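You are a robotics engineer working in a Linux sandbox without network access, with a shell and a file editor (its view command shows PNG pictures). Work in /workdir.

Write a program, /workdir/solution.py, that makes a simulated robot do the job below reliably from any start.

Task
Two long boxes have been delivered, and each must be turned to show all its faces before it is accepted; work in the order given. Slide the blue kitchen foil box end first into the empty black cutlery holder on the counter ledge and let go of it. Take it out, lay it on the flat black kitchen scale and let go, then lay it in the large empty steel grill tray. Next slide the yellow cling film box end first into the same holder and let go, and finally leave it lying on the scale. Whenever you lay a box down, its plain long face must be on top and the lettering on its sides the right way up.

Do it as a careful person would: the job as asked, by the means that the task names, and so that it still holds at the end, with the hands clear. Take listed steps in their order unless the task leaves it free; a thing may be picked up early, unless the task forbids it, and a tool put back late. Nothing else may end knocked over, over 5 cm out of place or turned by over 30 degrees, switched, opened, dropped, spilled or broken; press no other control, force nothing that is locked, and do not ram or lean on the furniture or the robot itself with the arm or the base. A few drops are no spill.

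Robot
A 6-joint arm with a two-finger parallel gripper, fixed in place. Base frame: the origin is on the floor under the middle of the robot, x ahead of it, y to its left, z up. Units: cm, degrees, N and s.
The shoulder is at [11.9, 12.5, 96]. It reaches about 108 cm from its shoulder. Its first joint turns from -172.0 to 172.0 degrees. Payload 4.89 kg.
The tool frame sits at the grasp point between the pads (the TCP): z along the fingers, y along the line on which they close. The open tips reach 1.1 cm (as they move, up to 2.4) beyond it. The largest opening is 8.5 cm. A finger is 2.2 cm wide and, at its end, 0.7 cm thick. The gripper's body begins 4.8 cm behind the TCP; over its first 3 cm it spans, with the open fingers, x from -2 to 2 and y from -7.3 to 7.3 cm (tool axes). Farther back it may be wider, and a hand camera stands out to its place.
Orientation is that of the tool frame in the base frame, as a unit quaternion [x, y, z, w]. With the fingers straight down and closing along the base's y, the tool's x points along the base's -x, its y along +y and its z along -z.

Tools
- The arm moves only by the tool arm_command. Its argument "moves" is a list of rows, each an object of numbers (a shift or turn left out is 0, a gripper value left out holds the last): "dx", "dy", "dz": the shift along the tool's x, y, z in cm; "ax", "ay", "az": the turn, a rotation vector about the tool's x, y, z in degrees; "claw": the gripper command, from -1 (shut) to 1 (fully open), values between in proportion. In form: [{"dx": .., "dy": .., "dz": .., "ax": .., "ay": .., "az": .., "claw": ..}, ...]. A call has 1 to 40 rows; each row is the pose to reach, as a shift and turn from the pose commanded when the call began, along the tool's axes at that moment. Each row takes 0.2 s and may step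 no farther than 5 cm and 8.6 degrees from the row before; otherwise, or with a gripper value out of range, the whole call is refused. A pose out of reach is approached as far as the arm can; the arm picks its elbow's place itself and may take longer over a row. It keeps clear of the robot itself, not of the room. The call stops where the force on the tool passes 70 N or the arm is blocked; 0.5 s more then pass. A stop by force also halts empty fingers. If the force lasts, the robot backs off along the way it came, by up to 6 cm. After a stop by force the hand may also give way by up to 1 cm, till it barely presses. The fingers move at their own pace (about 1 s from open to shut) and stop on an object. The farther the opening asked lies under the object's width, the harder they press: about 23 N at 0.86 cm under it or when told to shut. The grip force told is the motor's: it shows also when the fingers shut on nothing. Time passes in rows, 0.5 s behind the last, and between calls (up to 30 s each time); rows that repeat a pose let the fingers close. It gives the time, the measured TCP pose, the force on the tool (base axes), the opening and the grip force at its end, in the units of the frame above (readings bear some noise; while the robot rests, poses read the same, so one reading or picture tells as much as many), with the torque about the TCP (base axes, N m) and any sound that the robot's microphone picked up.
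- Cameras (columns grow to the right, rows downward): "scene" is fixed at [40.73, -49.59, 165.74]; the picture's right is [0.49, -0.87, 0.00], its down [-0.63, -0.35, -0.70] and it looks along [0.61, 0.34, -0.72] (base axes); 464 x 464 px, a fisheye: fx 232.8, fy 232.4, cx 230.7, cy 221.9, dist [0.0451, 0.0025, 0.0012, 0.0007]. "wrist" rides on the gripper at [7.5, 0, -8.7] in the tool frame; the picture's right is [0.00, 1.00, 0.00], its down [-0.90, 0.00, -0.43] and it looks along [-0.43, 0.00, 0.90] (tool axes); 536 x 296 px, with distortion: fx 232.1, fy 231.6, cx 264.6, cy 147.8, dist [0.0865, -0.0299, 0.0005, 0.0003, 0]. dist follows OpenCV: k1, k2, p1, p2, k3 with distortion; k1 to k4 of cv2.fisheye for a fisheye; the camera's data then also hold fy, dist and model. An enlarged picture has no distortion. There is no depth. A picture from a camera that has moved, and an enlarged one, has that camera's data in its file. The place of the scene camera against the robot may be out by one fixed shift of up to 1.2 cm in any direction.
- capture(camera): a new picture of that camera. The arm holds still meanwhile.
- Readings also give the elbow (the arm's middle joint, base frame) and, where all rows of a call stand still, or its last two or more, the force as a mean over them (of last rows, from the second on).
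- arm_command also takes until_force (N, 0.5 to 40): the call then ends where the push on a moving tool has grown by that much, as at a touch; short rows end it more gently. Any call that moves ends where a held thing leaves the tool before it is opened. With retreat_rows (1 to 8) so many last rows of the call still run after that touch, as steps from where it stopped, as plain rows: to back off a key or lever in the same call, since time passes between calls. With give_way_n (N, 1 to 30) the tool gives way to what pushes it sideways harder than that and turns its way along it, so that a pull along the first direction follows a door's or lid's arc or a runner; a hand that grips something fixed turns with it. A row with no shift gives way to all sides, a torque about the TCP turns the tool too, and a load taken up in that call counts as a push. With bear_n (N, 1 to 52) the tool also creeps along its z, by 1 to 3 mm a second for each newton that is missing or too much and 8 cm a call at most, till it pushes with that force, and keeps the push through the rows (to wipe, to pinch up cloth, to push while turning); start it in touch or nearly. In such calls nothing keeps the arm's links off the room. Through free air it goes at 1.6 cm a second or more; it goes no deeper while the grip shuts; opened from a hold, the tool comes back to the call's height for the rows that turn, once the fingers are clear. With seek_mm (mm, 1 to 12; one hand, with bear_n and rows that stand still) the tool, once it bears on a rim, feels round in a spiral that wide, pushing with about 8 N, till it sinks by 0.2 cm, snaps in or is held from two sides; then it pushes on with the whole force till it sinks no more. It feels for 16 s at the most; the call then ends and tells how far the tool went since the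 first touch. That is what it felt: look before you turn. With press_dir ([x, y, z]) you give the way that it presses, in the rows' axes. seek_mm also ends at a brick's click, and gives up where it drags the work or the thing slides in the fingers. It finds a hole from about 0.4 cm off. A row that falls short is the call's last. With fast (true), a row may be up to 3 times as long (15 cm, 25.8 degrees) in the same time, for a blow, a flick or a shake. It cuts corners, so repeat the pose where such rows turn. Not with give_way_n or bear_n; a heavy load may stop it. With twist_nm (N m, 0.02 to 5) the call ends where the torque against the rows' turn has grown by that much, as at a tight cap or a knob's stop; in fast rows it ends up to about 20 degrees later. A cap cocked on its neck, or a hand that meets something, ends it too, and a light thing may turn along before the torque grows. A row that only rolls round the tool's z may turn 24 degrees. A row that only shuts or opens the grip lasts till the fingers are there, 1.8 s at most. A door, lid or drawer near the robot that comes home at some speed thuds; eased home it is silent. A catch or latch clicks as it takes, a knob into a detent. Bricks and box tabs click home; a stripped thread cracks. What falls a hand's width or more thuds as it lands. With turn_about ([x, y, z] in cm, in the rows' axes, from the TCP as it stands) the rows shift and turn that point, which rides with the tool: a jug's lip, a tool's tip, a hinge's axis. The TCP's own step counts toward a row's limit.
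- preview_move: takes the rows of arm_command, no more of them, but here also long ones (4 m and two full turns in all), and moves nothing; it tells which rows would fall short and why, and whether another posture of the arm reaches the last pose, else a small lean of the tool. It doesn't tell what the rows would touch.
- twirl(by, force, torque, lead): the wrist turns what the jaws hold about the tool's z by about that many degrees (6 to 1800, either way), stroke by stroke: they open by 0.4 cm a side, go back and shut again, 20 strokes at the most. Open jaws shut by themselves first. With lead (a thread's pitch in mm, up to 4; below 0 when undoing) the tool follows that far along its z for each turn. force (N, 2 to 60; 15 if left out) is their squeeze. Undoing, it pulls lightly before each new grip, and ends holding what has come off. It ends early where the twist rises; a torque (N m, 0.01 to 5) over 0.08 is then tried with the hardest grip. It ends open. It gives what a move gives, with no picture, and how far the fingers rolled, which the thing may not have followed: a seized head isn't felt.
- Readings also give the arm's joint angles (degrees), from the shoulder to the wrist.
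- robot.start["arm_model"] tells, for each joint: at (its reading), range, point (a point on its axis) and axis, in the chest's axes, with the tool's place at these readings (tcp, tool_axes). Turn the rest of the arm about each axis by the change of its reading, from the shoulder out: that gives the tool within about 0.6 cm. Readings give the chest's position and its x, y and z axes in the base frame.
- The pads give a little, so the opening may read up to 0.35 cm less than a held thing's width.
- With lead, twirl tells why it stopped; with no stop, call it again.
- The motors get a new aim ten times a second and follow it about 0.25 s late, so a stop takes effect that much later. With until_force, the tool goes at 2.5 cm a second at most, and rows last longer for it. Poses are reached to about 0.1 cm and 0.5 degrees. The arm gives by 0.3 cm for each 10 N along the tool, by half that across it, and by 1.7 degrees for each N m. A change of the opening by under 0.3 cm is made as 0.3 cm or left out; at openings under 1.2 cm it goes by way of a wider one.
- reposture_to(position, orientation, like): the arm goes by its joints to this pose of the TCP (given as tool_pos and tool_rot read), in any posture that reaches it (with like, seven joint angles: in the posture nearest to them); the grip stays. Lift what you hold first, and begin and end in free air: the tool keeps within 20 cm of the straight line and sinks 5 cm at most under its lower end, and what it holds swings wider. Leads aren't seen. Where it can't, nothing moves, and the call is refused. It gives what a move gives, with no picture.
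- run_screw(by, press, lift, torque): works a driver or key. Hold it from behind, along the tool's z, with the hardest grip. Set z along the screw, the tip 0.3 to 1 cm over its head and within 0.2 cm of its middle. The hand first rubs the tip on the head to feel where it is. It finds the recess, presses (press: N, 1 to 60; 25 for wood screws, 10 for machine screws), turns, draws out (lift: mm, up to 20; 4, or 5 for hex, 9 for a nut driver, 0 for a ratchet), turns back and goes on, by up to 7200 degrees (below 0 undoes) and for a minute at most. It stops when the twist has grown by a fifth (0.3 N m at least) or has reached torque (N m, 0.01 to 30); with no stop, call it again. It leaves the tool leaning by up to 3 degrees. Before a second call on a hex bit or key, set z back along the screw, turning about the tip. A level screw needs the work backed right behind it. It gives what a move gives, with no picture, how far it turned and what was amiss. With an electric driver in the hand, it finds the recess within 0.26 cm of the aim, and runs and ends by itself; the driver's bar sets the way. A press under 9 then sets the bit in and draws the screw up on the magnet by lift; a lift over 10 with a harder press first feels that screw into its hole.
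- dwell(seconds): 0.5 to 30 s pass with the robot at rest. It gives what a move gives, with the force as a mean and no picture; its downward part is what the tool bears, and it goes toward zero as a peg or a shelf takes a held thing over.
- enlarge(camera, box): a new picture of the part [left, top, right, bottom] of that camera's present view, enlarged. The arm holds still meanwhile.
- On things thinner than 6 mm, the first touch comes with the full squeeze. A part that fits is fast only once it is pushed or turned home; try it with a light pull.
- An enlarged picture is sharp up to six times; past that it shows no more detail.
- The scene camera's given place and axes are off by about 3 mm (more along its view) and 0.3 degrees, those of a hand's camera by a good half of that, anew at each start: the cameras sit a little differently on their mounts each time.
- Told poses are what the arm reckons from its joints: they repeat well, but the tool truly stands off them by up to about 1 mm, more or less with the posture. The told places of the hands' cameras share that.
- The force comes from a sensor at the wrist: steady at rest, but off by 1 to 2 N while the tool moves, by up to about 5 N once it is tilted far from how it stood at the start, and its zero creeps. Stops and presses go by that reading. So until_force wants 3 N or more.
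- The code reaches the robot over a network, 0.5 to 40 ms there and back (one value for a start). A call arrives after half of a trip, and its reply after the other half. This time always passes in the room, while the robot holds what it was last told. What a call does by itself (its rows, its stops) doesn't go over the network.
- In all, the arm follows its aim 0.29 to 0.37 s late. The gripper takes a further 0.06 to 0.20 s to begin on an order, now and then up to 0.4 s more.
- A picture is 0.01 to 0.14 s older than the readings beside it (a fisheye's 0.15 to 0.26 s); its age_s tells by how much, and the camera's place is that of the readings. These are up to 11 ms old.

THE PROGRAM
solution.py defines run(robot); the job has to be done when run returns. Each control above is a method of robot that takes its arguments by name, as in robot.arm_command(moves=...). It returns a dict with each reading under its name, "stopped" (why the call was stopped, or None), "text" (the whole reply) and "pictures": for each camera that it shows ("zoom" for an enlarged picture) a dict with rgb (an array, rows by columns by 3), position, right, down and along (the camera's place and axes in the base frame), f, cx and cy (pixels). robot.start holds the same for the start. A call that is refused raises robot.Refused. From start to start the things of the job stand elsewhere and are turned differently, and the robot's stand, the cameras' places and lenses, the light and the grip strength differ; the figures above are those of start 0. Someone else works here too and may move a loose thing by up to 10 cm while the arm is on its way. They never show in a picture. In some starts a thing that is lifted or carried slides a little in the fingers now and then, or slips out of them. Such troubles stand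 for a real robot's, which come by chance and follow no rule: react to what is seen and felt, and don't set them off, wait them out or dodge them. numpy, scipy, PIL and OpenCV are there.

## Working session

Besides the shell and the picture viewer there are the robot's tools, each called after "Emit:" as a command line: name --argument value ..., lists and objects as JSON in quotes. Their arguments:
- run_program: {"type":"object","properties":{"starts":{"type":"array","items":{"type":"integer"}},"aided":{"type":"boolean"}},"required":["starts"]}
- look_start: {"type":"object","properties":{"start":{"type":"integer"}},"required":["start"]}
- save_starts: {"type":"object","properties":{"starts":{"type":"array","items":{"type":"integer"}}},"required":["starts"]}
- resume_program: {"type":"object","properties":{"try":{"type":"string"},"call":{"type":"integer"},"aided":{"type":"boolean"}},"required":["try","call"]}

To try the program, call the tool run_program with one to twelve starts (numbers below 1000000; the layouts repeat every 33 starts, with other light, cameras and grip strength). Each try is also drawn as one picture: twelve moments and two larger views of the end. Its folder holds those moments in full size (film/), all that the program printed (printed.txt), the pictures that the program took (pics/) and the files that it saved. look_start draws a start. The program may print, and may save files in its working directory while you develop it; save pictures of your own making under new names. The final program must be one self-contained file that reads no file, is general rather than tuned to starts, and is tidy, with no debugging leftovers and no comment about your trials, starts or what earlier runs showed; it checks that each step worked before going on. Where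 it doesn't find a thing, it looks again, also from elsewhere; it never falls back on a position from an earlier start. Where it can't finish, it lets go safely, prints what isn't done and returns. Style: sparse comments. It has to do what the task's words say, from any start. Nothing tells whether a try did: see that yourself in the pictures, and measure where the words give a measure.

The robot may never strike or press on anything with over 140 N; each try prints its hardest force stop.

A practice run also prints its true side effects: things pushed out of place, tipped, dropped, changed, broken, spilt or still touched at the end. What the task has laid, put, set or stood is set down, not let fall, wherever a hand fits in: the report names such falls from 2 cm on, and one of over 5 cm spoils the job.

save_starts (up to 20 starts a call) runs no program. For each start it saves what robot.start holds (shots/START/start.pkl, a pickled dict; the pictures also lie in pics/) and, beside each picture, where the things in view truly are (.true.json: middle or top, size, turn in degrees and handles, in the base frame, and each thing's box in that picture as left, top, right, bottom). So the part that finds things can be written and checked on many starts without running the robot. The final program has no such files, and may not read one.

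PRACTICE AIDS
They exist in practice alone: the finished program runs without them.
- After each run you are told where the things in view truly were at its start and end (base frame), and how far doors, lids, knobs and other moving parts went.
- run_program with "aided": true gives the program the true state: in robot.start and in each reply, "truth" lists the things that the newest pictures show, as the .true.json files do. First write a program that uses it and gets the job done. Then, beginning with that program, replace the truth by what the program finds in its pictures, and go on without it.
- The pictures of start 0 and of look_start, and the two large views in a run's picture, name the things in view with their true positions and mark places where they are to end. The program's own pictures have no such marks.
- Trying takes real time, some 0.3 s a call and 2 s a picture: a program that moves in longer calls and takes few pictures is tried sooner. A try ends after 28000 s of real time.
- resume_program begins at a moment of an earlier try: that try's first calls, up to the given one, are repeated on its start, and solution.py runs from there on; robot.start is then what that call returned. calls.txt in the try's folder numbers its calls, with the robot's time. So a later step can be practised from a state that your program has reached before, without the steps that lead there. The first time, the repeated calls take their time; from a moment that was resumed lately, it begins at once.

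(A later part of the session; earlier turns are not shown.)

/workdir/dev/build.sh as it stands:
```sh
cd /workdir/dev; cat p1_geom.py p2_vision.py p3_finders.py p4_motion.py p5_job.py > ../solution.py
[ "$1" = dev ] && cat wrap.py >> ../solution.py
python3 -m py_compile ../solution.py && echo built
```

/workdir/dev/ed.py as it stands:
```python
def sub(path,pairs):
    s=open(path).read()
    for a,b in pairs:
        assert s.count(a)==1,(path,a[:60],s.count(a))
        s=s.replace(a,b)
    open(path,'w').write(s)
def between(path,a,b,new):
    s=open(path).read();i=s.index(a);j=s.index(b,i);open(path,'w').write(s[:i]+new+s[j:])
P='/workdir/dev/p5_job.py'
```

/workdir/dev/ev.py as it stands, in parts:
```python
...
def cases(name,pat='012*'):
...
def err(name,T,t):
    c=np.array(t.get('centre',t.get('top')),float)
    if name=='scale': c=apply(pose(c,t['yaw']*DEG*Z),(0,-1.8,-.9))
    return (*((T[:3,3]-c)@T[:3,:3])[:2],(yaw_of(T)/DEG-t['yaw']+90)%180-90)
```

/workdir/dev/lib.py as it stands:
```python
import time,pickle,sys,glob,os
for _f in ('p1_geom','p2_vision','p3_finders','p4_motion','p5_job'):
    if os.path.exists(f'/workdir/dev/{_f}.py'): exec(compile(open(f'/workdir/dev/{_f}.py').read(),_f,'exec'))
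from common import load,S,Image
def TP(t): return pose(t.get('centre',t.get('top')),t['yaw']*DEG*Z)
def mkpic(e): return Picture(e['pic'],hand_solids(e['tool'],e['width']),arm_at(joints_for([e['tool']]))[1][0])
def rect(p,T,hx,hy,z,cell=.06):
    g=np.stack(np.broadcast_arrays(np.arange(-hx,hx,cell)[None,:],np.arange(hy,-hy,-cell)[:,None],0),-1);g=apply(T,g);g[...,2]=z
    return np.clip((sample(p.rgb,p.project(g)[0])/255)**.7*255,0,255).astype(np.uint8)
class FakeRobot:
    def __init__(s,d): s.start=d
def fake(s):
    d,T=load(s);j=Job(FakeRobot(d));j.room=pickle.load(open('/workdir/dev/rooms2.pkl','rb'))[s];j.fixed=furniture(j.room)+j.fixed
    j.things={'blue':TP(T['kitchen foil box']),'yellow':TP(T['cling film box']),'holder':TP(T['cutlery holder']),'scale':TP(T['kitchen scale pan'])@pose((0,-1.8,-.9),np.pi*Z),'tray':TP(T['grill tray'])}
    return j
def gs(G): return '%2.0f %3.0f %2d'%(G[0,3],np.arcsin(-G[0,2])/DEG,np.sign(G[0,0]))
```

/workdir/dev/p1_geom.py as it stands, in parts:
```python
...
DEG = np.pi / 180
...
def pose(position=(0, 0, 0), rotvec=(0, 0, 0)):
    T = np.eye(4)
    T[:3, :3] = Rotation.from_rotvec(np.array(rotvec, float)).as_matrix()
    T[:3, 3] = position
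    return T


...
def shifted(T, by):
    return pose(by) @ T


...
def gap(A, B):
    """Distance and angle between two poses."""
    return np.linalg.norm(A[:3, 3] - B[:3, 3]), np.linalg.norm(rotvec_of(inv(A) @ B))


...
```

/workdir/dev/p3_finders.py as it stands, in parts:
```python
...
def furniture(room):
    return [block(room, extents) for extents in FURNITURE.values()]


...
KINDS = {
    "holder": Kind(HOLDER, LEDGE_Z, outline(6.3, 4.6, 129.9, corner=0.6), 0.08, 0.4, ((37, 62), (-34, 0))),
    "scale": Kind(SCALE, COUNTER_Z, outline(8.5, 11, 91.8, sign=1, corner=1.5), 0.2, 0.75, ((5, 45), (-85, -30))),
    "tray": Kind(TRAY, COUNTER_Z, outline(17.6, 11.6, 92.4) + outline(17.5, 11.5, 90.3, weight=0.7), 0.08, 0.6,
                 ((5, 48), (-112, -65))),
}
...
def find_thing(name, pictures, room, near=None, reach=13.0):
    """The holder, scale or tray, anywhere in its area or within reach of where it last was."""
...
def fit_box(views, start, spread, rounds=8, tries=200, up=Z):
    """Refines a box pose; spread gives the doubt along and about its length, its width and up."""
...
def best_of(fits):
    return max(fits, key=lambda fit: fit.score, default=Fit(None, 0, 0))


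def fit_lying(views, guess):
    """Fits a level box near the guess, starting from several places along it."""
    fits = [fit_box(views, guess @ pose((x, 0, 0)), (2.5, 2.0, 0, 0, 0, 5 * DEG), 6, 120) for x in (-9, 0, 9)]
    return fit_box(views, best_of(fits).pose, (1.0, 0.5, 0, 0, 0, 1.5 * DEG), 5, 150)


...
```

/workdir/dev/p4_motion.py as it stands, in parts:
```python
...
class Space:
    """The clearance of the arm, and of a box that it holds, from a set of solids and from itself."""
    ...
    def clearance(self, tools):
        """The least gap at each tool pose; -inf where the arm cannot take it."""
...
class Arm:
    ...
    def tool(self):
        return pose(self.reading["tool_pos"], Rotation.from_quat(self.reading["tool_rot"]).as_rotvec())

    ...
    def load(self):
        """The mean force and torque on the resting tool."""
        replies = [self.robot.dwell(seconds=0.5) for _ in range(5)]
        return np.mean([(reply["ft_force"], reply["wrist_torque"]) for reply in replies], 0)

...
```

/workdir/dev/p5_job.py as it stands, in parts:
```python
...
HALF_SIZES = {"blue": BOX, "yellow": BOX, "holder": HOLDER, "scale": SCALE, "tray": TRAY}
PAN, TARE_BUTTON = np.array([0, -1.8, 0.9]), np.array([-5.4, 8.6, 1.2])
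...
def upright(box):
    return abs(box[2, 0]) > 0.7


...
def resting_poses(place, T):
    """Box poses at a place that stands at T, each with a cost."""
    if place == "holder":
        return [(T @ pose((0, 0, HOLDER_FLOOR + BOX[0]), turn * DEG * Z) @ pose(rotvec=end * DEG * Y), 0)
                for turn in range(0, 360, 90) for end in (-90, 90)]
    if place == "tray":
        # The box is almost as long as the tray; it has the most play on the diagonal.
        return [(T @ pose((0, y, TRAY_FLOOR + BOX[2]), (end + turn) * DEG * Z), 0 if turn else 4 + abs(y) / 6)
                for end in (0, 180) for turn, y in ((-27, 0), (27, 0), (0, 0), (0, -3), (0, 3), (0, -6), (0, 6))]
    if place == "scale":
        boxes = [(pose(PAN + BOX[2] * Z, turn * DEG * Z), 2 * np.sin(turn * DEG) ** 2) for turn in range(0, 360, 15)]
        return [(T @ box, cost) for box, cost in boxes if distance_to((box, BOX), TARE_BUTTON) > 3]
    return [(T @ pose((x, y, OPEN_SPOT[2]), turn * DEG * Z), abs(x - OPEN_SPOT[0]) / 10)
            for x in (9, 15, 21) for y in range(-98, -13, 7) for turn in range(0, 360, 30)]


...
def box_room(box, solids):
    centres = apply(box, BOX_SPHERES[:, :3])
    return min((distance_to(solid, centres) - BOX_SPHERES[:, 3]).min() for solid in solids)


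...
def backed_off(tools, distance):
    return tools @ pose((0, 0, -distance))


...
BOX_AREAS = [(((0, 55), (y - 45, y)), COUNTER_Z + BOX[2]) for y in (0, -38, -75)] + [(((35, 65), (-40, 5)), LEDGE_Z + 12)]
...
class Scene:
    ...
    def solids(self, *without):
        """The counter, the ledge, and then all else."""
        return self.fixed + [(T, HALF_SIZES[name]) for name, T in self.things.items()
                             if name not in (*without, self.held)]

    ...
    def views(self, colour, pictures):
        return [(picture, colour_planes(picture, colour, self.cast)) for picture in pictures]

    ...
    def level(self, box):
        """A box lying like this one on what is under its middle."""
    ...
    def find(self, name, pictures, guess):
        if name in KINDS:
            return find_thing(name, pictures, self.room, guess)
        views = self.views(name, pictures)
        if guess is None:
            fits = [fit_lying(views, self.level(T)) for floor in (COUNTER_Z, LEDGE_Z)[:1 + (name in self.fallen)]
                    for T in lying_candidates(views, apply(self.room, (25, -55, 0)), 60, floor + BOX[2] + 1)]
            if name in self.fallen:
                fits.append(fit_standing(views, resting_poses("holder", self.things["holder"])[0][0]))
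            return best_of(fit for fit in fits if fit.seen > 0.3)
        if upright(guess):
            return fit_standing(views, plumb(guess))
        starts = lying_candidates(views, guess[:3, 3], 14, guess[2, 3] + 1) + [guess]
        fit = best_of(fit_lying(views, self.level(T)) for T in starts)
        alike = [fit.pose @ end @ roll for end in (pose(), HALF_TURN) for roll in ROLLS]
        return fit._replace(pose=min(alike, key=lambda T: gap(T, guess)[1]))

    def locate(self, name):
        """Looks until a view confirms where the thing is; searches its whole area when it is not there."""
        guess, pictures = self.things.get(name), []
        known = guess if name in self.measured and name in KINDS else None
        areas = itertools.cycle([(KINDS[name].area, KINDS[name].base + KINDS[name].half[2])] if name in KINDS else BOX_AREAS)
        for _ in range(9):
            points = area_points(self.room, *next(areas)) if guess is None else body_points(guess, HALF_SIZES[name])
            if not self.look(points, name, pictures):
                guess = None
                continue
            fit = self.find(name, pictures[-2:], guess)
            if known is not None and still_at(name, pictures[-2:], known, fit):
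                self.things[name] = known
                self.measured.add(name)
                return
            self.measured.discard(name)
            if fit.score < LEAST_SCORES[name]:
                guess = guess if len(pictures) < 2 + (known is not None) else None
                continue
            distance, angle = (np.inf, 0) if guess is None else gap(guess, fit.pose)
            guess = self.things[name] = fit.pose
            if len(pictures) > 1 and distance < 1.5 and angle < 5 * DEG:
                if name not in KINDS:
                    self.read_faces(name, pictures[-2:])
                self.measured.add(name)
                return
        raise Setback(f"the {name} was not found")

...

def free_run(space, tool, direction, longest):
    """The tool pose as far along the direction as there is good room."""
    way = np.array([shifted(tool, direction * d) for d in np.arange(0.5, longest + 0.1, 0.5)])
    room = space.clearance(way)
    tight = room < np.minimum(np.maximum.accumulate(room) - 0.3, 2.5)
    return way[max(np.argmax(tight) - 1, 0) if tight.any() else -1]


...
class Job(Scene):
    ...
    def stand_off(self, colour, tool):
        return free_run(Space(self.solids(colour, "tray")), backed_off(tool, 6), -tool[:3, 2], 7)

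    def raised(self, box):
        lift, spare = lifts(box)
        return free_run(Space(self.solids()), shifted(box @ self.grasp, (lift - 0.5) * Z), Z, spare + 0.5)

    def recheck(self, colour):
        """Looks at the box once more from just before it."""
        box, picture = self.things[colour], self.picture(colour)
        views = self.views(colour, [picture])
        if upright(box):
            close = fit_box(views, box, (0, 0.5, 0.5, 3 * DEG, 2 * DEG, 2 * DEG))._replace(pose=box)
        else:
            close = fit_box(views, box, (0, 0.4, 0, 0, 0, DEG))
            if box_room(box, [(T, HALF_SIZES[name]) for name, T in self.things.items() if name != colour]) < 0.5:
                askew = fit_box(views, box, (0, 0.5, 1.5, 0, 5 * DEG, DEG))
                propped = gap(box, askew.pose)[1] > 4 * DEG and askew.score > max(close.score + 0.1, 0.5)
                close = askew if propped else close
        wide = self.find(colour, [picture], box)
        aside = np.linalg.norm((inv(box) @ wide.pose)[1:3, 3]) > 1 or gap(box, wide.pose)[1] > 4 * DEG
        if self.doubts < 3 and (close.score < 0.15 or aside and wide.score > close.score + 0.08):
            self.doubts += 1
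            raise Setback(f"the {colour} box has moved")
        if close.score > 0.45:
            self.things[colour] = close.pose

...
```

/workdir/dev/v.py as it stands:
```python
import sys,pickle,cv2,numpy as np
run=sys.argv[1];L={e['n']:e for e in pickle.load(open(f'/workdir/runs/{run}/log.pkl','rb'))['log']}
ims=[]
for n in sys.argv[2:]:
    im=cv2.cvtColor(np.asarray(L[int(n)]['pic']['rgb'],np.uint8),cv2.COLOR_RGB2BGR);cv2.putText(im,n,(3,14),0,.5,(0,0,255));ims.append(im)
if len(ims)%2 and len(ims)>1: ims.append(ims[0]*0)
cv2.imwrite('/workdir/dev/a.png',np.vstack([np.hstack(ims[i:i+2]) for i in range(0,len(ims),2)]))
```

```bash
cd /workdir/dev; cat p1_geom.py
```

```text
"""Stands two long boxes in the cutlery holder and lays them on the scale and in the grill tray.

Units are cm, N and radians; poses are 4 x 4 matrices in the robot's base frame.
A box's frame has x along it and z out of its plain face.
"""
import collections
import contextlib
import copy
import itertools

import cv2
import numpy as np
from scipy.optimize import minimize
from scipy.spatial.transform import Rotation

X, Y, Z = np.eye(3)
DEG = np.pi / 180
SIGNS = np.array(list(itertools.product((-1, 1), repeat=3)), float)

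COUNTER_Z, LEDGE_Z = 90.0, 115.0
BOX = np.array([17.0, 3.0, 3.0])
HOLDER = np.array([6.75, 5.0, 7.5])
SCALE = np.array([8.5, 11.0, 0.9])
TRAY = np.array([18.0, 12.0, 1.25])

# Extents from the counter's front corner at the pizza warmer: x into the counter, y to the left.
FURNITURE = {
    "counter": ((0, 65), (-120, 0), (0, 90)),
    "ledge": ((35, 65), (-120, 1), (111, 115)),
    "back panel": ((60, 65), (-120, 0), (90, 111)),
    "warmer": ((4.5, 65), (1.5, 110), (0, 115)),
    "warmer handle": ((0, 5), (0, 14), (80, 97)),
    "plates": ((40.5, 65), (-78.5, -29.5), (115, 121.5)),
    "napkins": ((55.5, 64), (-12.7, 0), (115, 126.5)),
    "straws": ((48, 63), (-3, 14), (115, 139)),
    "till": ((35, 65), (14, 110), (115, 145)),
    "wall": ((-150, 150), (-140, -119.5), (0, 250)),
    "order display": ((-60, 0), (-120, -111), (85, 125)),
    "fridge": ((68, 130), (-120, -55), (0, 210)),
}
MAST = (((-11, -6), (-20, -15), (75, 148)), ((-14, 4), (-27, -10), (147, 161)))


# ---------------------------------------------------------------- geometry

def unit(v):
    return v / (np.linalg.norm(v, axis=-1, keepdims=True) + 1e-12)


def pose(position=(0, 0, 0), rotvec=(0, 0, 0)):
    T = np.eye(4)
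    T[:3, :3] = Rotation.from_rotvec(np.array(rotvec, float)).as_matrix()
    T[:3, 3] = position
    return T


def frame(position, x, z):
    z = unit(np.array(z, float))
    x = unit(x - z * (x @ z))
    T = np.eye(4)
    T[:3, :3] = np.c_[x, np.cross(z, x), z]
    T[:3, 3] = position
    return T


def inv(T):
    return np.linalg.inv(T)


def apply(T, points):
    return np.asarray(points) @ T[:3, :3].T + T[:3, 3]


def shifted(T, by):
    return pose(by) @ T


def yaw_of(T):
    return np.arctan2(T[1, 0], T[0, 0])


def rotvec_of(T):
    return Rotation.from_matrix(T[:3, :3]).as_rotvec()


def gap(A, B):
    """Distance and angle between two poses."""
    return np.linalg.norm(A[:3, 3] - B[:3, 3]), np.linalg.norm(rotvec_of(inv(A) @ B))


def straight(A, B, step=1.0, turn=2 * DEG):
    distance, angle = gap(A, B)
    n = int(max(distance / step, angle / turn)) + 1
    D = inv(A) @ B
    return [A @ pose(D[:3, 3] * t, rotvec_of(D) * t) for t in np.arange(1, n + 1) / n]


def block(T, extents):
    """A solid, given as the pose of its middle and its half sizes."""
    extents = np.array(extents, float)
    return T @ pose(extents.mean(1)), (extents[:, 1] - extents[:, 0]) / 2


def distance_to(solid, points):
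    T, half = solid
    d = abs((points - T[:3, 3].astype(points.dtype)) @ T[:3, :3].astype(points.dtype)) - half.astype(points.dtype)
    x, y, z = d[..., 0], d[..., 1], d[..., 2]
    outside = np.maximum(x, 0) ** 2 + np.maximum(y, 0) ** 2 + np.maximum(z, 0) ** 2
    return np.sqrt(outside) + np.minimum(np.maximum(np.maximum(x, y), z), 0)


def distance_along(solid, eye, rays):
    """How far each ray from the eye runs before it meets the solid; inf if it misses."""
    T, half = solid
    origin = (eye - T[:3, 3]) @ T[:3, :3]
    rays = rays @ T[:3, :3] + 1e-9
    a, b = (-half - origin) / rays, (half - origin) / rays
    enter, leave = np.minimum(a, b).max(-1), np.maximum(a, b).min(-1)
    return np.where((enter < leave) & (enter > 0), enter, np.inf)


def hides(solid, eye, points):
    return distance_along(solid, eye, unit(points - eye)) < np.linalg.norm(points - eye, axis=-1) - 1


def chain(a, b, n, radius=0.0):
    return np.c_[np.linspace(a, b, n), np.full(n, radius)]


# ---------------------------------------------------------------- the arm's model

SHOULDER = np.array([6.0, 0.0, 96.0])
UPPER_ARM, FOREARM, SIDE_STEP, WRIST_STEP, HAND_LENGTH = 42.5, 39.2, 13.4, 10.0, 24.2
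JOINT_MIN = np.array([-165, -90, 12, -60, 15, -171]) * DEG
JOINT_MAX = np.array([165, 105, 152, 265, 165, 171]) * DEG
EYE = np.array([7.5, 0.0, -8.7])
EYE_AXES = np.array([[0, 1, 0], [-0.902, 0, -0.4316], [-0.4316, 0, 0.902]])
CAMERA = np.array([8.2, 0.0, -10.2])
OPEN = 8.5


def arm_axes(q1):
    c, s = np.cos(q1), np.sin(q1)
    return np.stack([c, s, 0 * c], -1), np.stack([-s, c, 0 * c], -1)


def dot(a, b):
    return (a * b).sum(-1)


def joints_for(T):
    """Joint angles for tool poses, elbow up; NaN where out of reach."""
    T = np.asarray(T)
    x, z = T[..., :3, 0], T[..., :3, 2]
    wrist = T[..., :3, 3] - HAND_LENGTH * z - SHOULDER
    radius = np.hypot(wrist[..., 0], wrist[..., 1])
    q1 = np.arctan2(wrist[..., 1], wrist[..., 0]) - np.arcsin(np.minimum(SIDE_STEP / radius, 1))
    out, side = arm_axes(q1)
    link = unit(np.cross(z, side))
    r, h = dot(wrist - WRIST_STEP * link, out), (wrist - WRIST_STEP * link)[..., 2]
    c = (r * r + h * h - UPPER_ARM ** 2 - FOREARM ** 2) / (2 * UPPER_ARM * FOREARM)
    q3 = np.where((abs(c) < 1) & (radius > SIDE_STEP + 3), np.arccos(np.clip(c, -1, 1)), np.nan)
    q2 = np.arctan2(r, h) - np.arctan2(FOREARM * np.sin(q3), UPPER_ARM + FOREARM * np.cos(q3))
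    q4 = (q2 + q3 + np.arctan2(link[..., 2], dot(link, out)) + 76 * DEG) % (2 * np.pi) - 76 * DEG
    q5 = np.arccos(np.clip(dot(z, side), -1, 1))
    q6 = np.arctan2(dot(np.cross(x, link), z), -dot(link, x))
    return np.stack([q1, q2, q3, q4, q5, q6], -1)


def in_range(q):
    return ((q >= JOINT_MIN) & (q <= JOINT_MAX)).all(-1)


def arm_at(q):
    """Tool poses for joint angles (n, 6), and the centres of the spheres that cover the links."""
    out, side = arm_axes(q[:, 0])
    q2, q3, q4, q5, q6 = (q[:, i, None] for i in range(1, 6))
    elbow = SHOULDER + UPPER_ARM * (np.sin(q2) * out + np.cos(q2) * Z)
    end = elbow + FOREARM * (np.sin(q2 + q3) * out + np.cos(q2 + q3) * Z)
    link = np.cos(q4 - q2 - q3) * out + np.sin(q4 - q2 - q3) * Z
    knuckle = end + SIDE_STEP * side
    z = np.cos(q5) * side + np.sin(q5) * np.cross(side, link)
    x = -np.cos(q6) * link - np.sin(q6) * np.cross(z, link)
    T = np.tile(np.eye(4), (len(q), 1, 1))
    T[:, :3] = np.stack([x, np.cross(z, x), z, knuckle + WRIST_STEP * link + HAND_LENGTH * z], -1)
    spans = ((SHOULDER - 14 * Z + 0 * side, SHOULDER + 0 * side, 3),
             (SHOULDER + 13.8 * side, elbow + 13.8 * side, 7), (elbow, end, 8),
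             (end - 2 * side, knuckle, 4), (knuckle - 2.5 * link, knuckle + 5 * link, 2))
    return T, np.concatenate([np.linspace(a, b, n, axis=1) for a, b, n in spans], 1)


LINK_RADII = np.array([8.0] * 3 + [7.5] + [6.0] * 5 + [7.5, 6.5] + [4.8] * 13)
FAR_LINKS = 18


def hand_spheres(width):
    y = width / 2
    parts = [chain((0, 0, -26.5), (0, 0, -16), 4, 4.8), chain((0, 0, -13), (0, 0, -9.5), 2, 4.4),
             chain((0, 0, -7), (0, 0, -7), 1, 2.3), chain((4.5, 0, -12), CAMERA, 2, 3.0)]
    for s in (-1, 1):
        parts += [chain((x, s * (y + 0.45), -2.4), (x, s * (y + 0.45), 1.4), 3, 0.55) for x in (-0.7, 0.7)]
        parts += [chain((0, s * (y + 1.0), -3.6), (0, s * 5.3, -6.3), 2, 2.0),
                  chain((0, s * 2.8, -7), (0, s * 4.2, -9.3), 2, 2.2)]
    return np.vstack(parts)


def hand_solids(tool, width):
    """The fingers as the wrist camera sees them, slightly oversize."""
    y = width / 2
    parts = (((-1.3, 1.3), (y - 0.25, y + 0.95), (-3.2, 1.35 + (OPEN - width) * 0.3)),
             ((-1.6, 1.6), (y + 0.1, y + 2.6), (-6, -2.7)), ((-2.0, 2.0), (3.0, 7.3), (-9, -4.6)))
    return [block(tool, (ex, sorted(s * np.array(ey)), ez)) for ex, ey, ez in parts for s in (-1, 1)]


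BOX_SPHERES = np.vstack([chain((-14, 0, 0), (14, 0, 0), 11, 3.0)]
                        + [chain((-17, y, z), (17, y, z), 9) for y in (-3, 3) for z in (-3, 3)])
```

```bash
cd /workdir/dev; for d in ../runs/016*; do echo -n "${d: -7} "; grep "  grip" $d/trace.txt | awk '{printf "%s/%s/%s ", $2,$3,$4}'; echo; done; cat > c1.py <<'E'
from ev import *
D=pickle.load(open('/workdir/runs/016_start86/log.pkl','rb'));L={e['n']:e for e in D['log']};e=L[234]
j=Job(FakeRobot(dict(tool_pos=[0,0,0],tool_rot=[0,0,0,1])));j.room=D['room'];j.fixed=furniture(j.room)+j.fixed;j.things=e['things']
T=e['tool'].copy();T[:3,3]=[64.29,11.24,99.53]
sp=Space(j.solids('yellow','tray'))
for d in range(8): print(d,backed_off(T,d)[:3,3].round(1),sp.clearance([backed_off(T,d)]).round(2))
E
python3 c1.py
cat > e6.py <<'E'
from ev import *
from multiprocessing import Pool
cv2.setNumThreads(1)
name=sys.argv[1];C=[];seen=set()
for pat in sys.argv[2].split(','):
  for x in cases(name,pat):
    if len(x[1])==2 and (pat,x[0]) not in seen: seen.add((pat,x[0]));C.append(x)
def f(i):
    s,es,ps,j,t=C[i];out=[];t0=time.time()
    for q in (ps[:1],ps):
        r=find_thing(name,q,j.room);out+=[r.score,*err(name,r.pose,t)]
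    return s,np.array(out),time.time()-t0
with Pool(2) as p: R=p.map(f,range(len(C)))
print(len(R),'time',np.mean([r[2] for r in R]),'scores',np.sort([r[1][4] for r in R]).round(2)[:12])
for s,o,_ in R:
    if abs(o[[1,2,5,6]]).max()>.8 or abs(o[[3,7]]).max()>3: print(s,o.round(2))
E
python3 e6.py tray '012*,013*,015*,016*'
```

```text
start71 5.48/5.85/22.8 5.48/5.85/22.1 5.48/5.85/21.1 
start73 5.22/5.6/23.4 5.22/5.64/20.7 5.22/5.64/21.3 5.22/5.68/22.3 5.22/5.68/21.2 
start74 5.00/5.88/24.4 5.00/5.88/21.0 5.00/5.88/21.9 5.00/5.88/21.4 5.00/5.88/21.5 
start81 5.30/5.81/22.5 5.30/5.81/24.2 5.30/5.81/24.5 5.30/5.77/23.4 5.30/5.77/23.8 
start82 5.30/5.83/22.6 5.30/5.89/22.8 5.30/5.89/22.8 5.30/5.8/21.2 5.15/5.68/23.1 5.15/5.68/20.5 5.15/5.63/20.1 
start84 5.30/5.75/24.1 5.30/5.75/23.4 5.30/5.75/23.4 5.30/5.88/24.6 5.30/5.84/24.3 
start85 5.30/5.87/24.6 5.30/5.87/25.2 5.30/5.87/24.4 5.07/5.68/25.5 5.00/5.54/24.6 
start86 5.30/5.8/20.2 5.09/5.6/20.4 5.00/5.6/25.9 5.11/5.64/25.6 5.11/5.68/25.7 5.11/5.64/25.7 5.11/5.64/25.1 5.17/5.68/20.7 
start89 5.30/5.88/20.6 5.30/5.88/20.8 5.21/5.88/21.2 5.21/5.88/21.0 5.21/5.88/21.2 5.21/5.88/21.7 
start92 5.00/5.88/25.1 5.00/5.88/22.2 5.00/5.88/21.6 5.00/5.88/21.7 5.00/5.88/21.6 
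start93 5.39/5.91/18.6 5.27/5.89/24.7 5.27/5.89/24.5 5.27/5.89/25.0 5.27/5.91/24.4 
start98 5.30/5.84/25.6 5.30/5.84/25.0 5.30/5.84/22.4 5.30/5.89/25.7 5.30/5.84/24.7 
0 [64.3 11.2 99.5] [1.06]
1 [ 64.2  10.8 100.4] [0.28]
2 [ 64.2  10.4 101.3] [-0.36]
3 [ 64.1  10.  102.2] [-0.7]
4 [ 64.    9.6 103.2] [-0.63]
5 [ 64.    9.2 104.1] [-0.73]
6 [ 63.9   8.7 105. ] [-1.49]
7 [ 63.8   8.3 105.9] [-1.5]
45 time 0.8808804353078207 scores [0.51 0.55 0.56 0.57 0.58 0.58 0.59 0.6  0.6  0.61 0.61 0.62]
58 [ 0.53  0.81 -0.27 -1.    0.55  0.81 -0.27 -1.  ]
84 [ 0.56 -0.26  0.86  0.5   0.57 -0.25  0.46  1.  ]
```

```bash
cd /workdir/dev; python3 e6.py scale '013*,015*,016*'; python3 e6.py holder '013*,015*,016*'; cat > e7.py <<'E'
from ev import *
from multiprocessing import Pool
cv2.setNumThreads(1)
C=[(c,*x) for c in ('blue','yellow') for pat in sys.argv[1].split(',') for x in cases(c,pat) if len(x[1])==2 and abs(x[4].get('tilt',0))<20]
def f(i):
    c,s,es,ps,j,t=C[i];g=j.things.get(c)
    if g is None or upright(g): return None
    r=j.find(c,ps,g);v=j.views(c,ps)
    a=fit_box(v,r.pose,(1,1,2,6*DEG,6*DEG,2*DEG))
    return (c,s,es[-1]['n'],t.get('tilt'),r.score,a.score,*err(c,a.pose,t),a.pose[2,3]-t['centre'][2],a.pose[2,0]/DEG,a.pose[2,1]/DEG)
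with Pool(2) as p: R=[r for r in p.map(f,range(len(C))) if r]
print(len(R))
for r in sorted(R,key=lambda r:r[4]-r[5])[:26]: print(r[:4],np.round(r[4:],2))
E
time python3 e7.py '015*,016*'
```

```text
36 time 0.2587280538347032 scores [0.34 0.35 0.38 0.4  0.43 0.43 0.44 0.44 0.45 0.45 0.45 0.46]
36 time 1.1632466448677912 scores [0.51 0.73 0.76 0.77 0.78 0.8  0.8  0.8  0.8  0.8  0.81 0.81]
10 [ 0.69 -0.09  0.98 -3.    0.8  -0.35  0.78 -0.5 ]
58 [ 0.66 -0.08  0.42 -6.    0.81 -0.22  0.14 -0.5 ]
10 [ 0.71 -0.18  0.88 -2.    0.81 -0.35  0.78 -0.5 ]
82 [ 0.67 -0.14  0.74 -6.    0.83 -0.43  0.48  0.  ]
86 [  0.6  -12.9  -10.94 -87.5    0.51  -0.51  -0.52 -11.  ]
188
('blue', '71', 240, 6) [ 0.41  0.86  0.17  0.08 -0.37  0.07 -6.36  1.35]
('blue', '71', 276, 6) [ 0.42  0.87  0.15  0.08 -0.24  0.1  -5.86  1.38]
('blue', '71', 190, 6) [ 0.42  0.86  0.11  0.06 -0.55  0.07 -6.11  1.18]
('blue', '71', 154, 6) [ 0.42  0.87  0.08  0.04 -0.44  0.06 -6.14  1.43]
('blue', '71', 264, 6) [ 0.43  0.87  0.13  0.04 -0.31  0.04 -6.11  1.04]
('blue', '71', 204, 6) [ 0.43  0.87  0.08  0.05 -0.38  0.05 -5.75  1.07]
('blue', '71', 216, 6) [ 0.43  0.87  0.09  0.04 -0.42  0.04 -5.83  1.25]
('blue', '71', 166, 6) [ 0.43  0.86  0.07  0.03 -0.52  0.05 -5.91  1.13]
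('blue', '71', 228, 6) [ 0.43  0.87  0.04  0.05 -0.26  0.06 -5.75  1.23]
('blue', '71', 252, 6) [ 0.43  0.87  0.14  0.04 -0.28  0.05 -6.1   1.34]
('blue', '71', 178, 6) [ 0.43  0.87  0.1   0.05 -0.51  0.04 -6.13  1.18]
('blue', '71', 192, 6) [ 0.49  0.82  0.01 -0.01 -0.24  0.09 -5.53  1.56]
('blue', '71', 142, 6) [ 0.39  0.7   0.09 -0.03 -0.25  0.08 -5.47  0.09]
('blue', '35', 88, 0) [ 0.63  0.74 -0.09  0.23 -0.23  0.14  0.08  9.28]
('blue', '46', 142, 0) [ 0.64  0.74 -0.17 -0.2  -0.69  0.09  0.93 -7.98]
('blue', '82', 87, 0) [ 0.69  0.79 -0.27  0.05 -0.23 -0.08  0.46  7.06]
('yellow', '10', 227, 0) [ 0.58  0.67  0.03 -0.08 -0.03 -0.8  -0.66 -1.1 ]
('blue', '56', 84, 0) [ 0.64  0.72  0.03 -0.26 -0.29  0.21 -0.33 -5.72]
('blue', '50', 161, 0) [ 0.65  0.73 -0.17  0.13  0.25 -0.06  0.33  7.43]
('blue', '50', 100, 0) [ 0.69  0.77 -0.26  0.13 -0.33 -0.01  0.56  6.93]
('yellow', '82', 260, 0) [ 0.68  0.74  0.09 -0.18 -0.38 -0.73  0.89  2.46]
('blue', '10', 233, 0) [ 0.74  0.81 -0.19  0.15 -0.22 -0.39  0.85  2.6 ]
('yellow', '46', 283, 0) [ 0.61  0.68 -0.07 -0.22  0.53  0.15 -0.75 -6.33]
('blue', '39', 84, 0) [ 0.76  0.82  0.06  0.04 -0.61  0.38 -0.31  1.71]
('yellow', '56', 377, 0) [ 0.63  0.69  0.14  0.17  0.33  0.08 -0.12  5.55]
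('yellow', '86', 150, 0) [ 0.77  0.83  0.11  0.03  0.21  0.56 -0.12 -0.64]
real	1m42.770s
user	2m53.460s
sys	0m1.974s
```

```bash
cd /workdir/dev; sed -n 5,12p ../runs/016_start86/trace.txt; python3 - <<'E'
from ed import *
sub(P,[
("""            if box_room(box, [(T, HALF_SIZES[name]) for name, T in self.things.items() if name != colour]) < 0.5:
                askew = fit_box(views, box, (0, 0.5, 1.5, 0, 5 * DEG, DEG))
                propped = gap(box, askew.pose)[1] > 4 * DEG and askew.score > max(close.score + 0.1, 0.5)
                close = askew if propped else close
""",""),
("""        if name in KINDS:
            return find_thing(name, pictures, self.room, guess)
""","""        if name in KINDS:
            fit = find_thing(name, pictures, self.room, guess)
            if guess is None or name in self.measured:
                return fit
            anywhere = find_thing(name, pictures, self.room)
            return anywhere if anywhere.score > fit.score + 0.03 else fit
"""),
("""        fit = best_of(fit_lying(views, self.level(T)) for T in starts)
""","""        fit = best_of(fit_lying(views, self.level(T)) for T in starts)
        if len(views) > 1:
            propped = fit_box(views, fit.pose, (1, 1, 2, 6 * DEG, 6 * DEG, 2 * DEG))
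            fit = propped if propped.score > fit.score + 0.17 else fit
"""),
("""        return free_run(Space(self.solids(colour, "tray")), backed_off(tool, 6), -tool[:3, 2], 7)
""","""        space, back = Space(self.solids(colour, "tray")), -tool[:3, 2]
        return free_run(space, free_run(space, tool, back, 6.5, 0.3), back, 6.5)
"""),
("shifted(box @ self.grasp, (lift - 0.5) * Z), Z, spare + 0.5)","shifted(box @ self.grasp, lift * Z), Z, spare)"),
('''def free_run(space, tool, direction, longest):
    """The tool pose as far along the direction as there is good room."""
    way = np.array([shifted(tool, direction * d) for d in np.arange(0.5, longest + 0.1, 0.5)])
''','''def free_run(space, tool, direction, longest, margin=2.5):
    """The tool pose as far along the direction as there is room."""
    way = np.array([shifted(tool, direction * d) for d in np.arange(0, longest + 0.1, 0.5)])
'''),
("np.maximum.accumulate(room) - 0.3, 2.5)","np.maximum.accumulate(room) - 0.3, margin)"),
])
E
cd ..; python3 dev/v.py 016_start86 8 10
```

```text
room [-34.3 -31.9] 5 cast 0.07
   find holder [8] s0.60 v0.95 err -12.90 -10.94 0.00 yaw -87.5 tilt 0/0.0
   find holder [8, 10] s0.48 v1.00 err -9.69 -1.50 0.00 yaw -45.0 tilt 0/0.0
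   find holder [10, 12] s0.83 v1.00 err -0.13 -0.05 0.00 yaw -0.0 tilt 0/0.0
   find holder [12, 14] s0.80 v1.00 err -0.03 -0.15 0.00 yaw -0.5 tilt 0/0.0
  located holder err -0.03 -0.15 0.00 yaw -0.5 tilt 0/0.0
   find blue [16] s0.78 v0.99 err 0.08 0.02 0.00 yaw -0.2 tilt 0/0.0
   find blue [16, 18] s0.68 v1.96 err 0.03 0.04 0.00 yaw -0.2 tilt 0/0.0
```

View /workdir/dev/a.png

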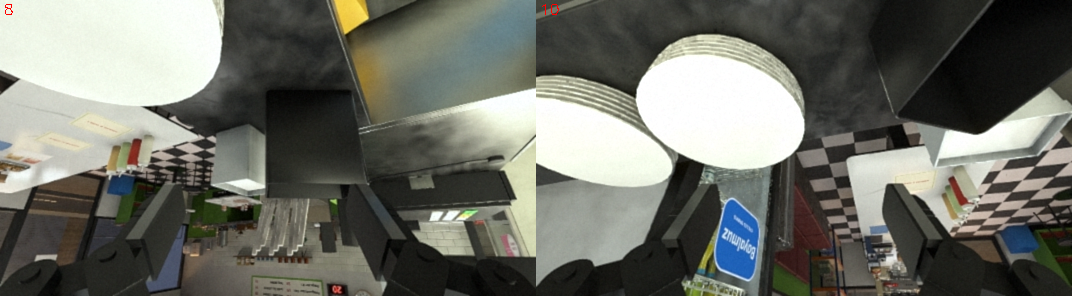

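```bash
cd /workdir/dev; python3 - <<'E'
from ed import *
sub(P,[
("""        areas = itertools.cycle([(KINDS[name].area, KINDS[name].base + KINDS[name].half[2])] if name in KINDS else BOX_AREAS)
""","""        areas = itertools.cycle([(kind.area, kind.base + 2 * kind.half[2])] if kind else BOX_AREAS)
"""),
("""        guess, pictures = self.things.get(name), []
        known = guess if name in self.measured and name in KINDS else None
""","""        guess, kind, pictures = self.things.get(name), KINDS.get(name), []
        known = guess if kind and name in self.measured else None
"""),
("""                if name not in KINDS:
                    self.read_faces""","""                if not kind:
                    self.read_faces"""),
("""    if place == "scale":
        return box[2, 2] > 0.9 and np.linalg.norm((local[:3, 3] - PAN)[:2]) < 3
    return box[2, 2] > 0.9 and (abs""","""    flat = box[2, 2] > np.cos(2.5 * DEG)
    if place == "scale":
        return flat and np.linalg.norm((local[:3, 3] - PAN)[:2]) < 3
    return flat and (abs"""),
])
E
cd ..; bash dev/build.sh dev; python3 -c "import solution"
```

```text
built
```

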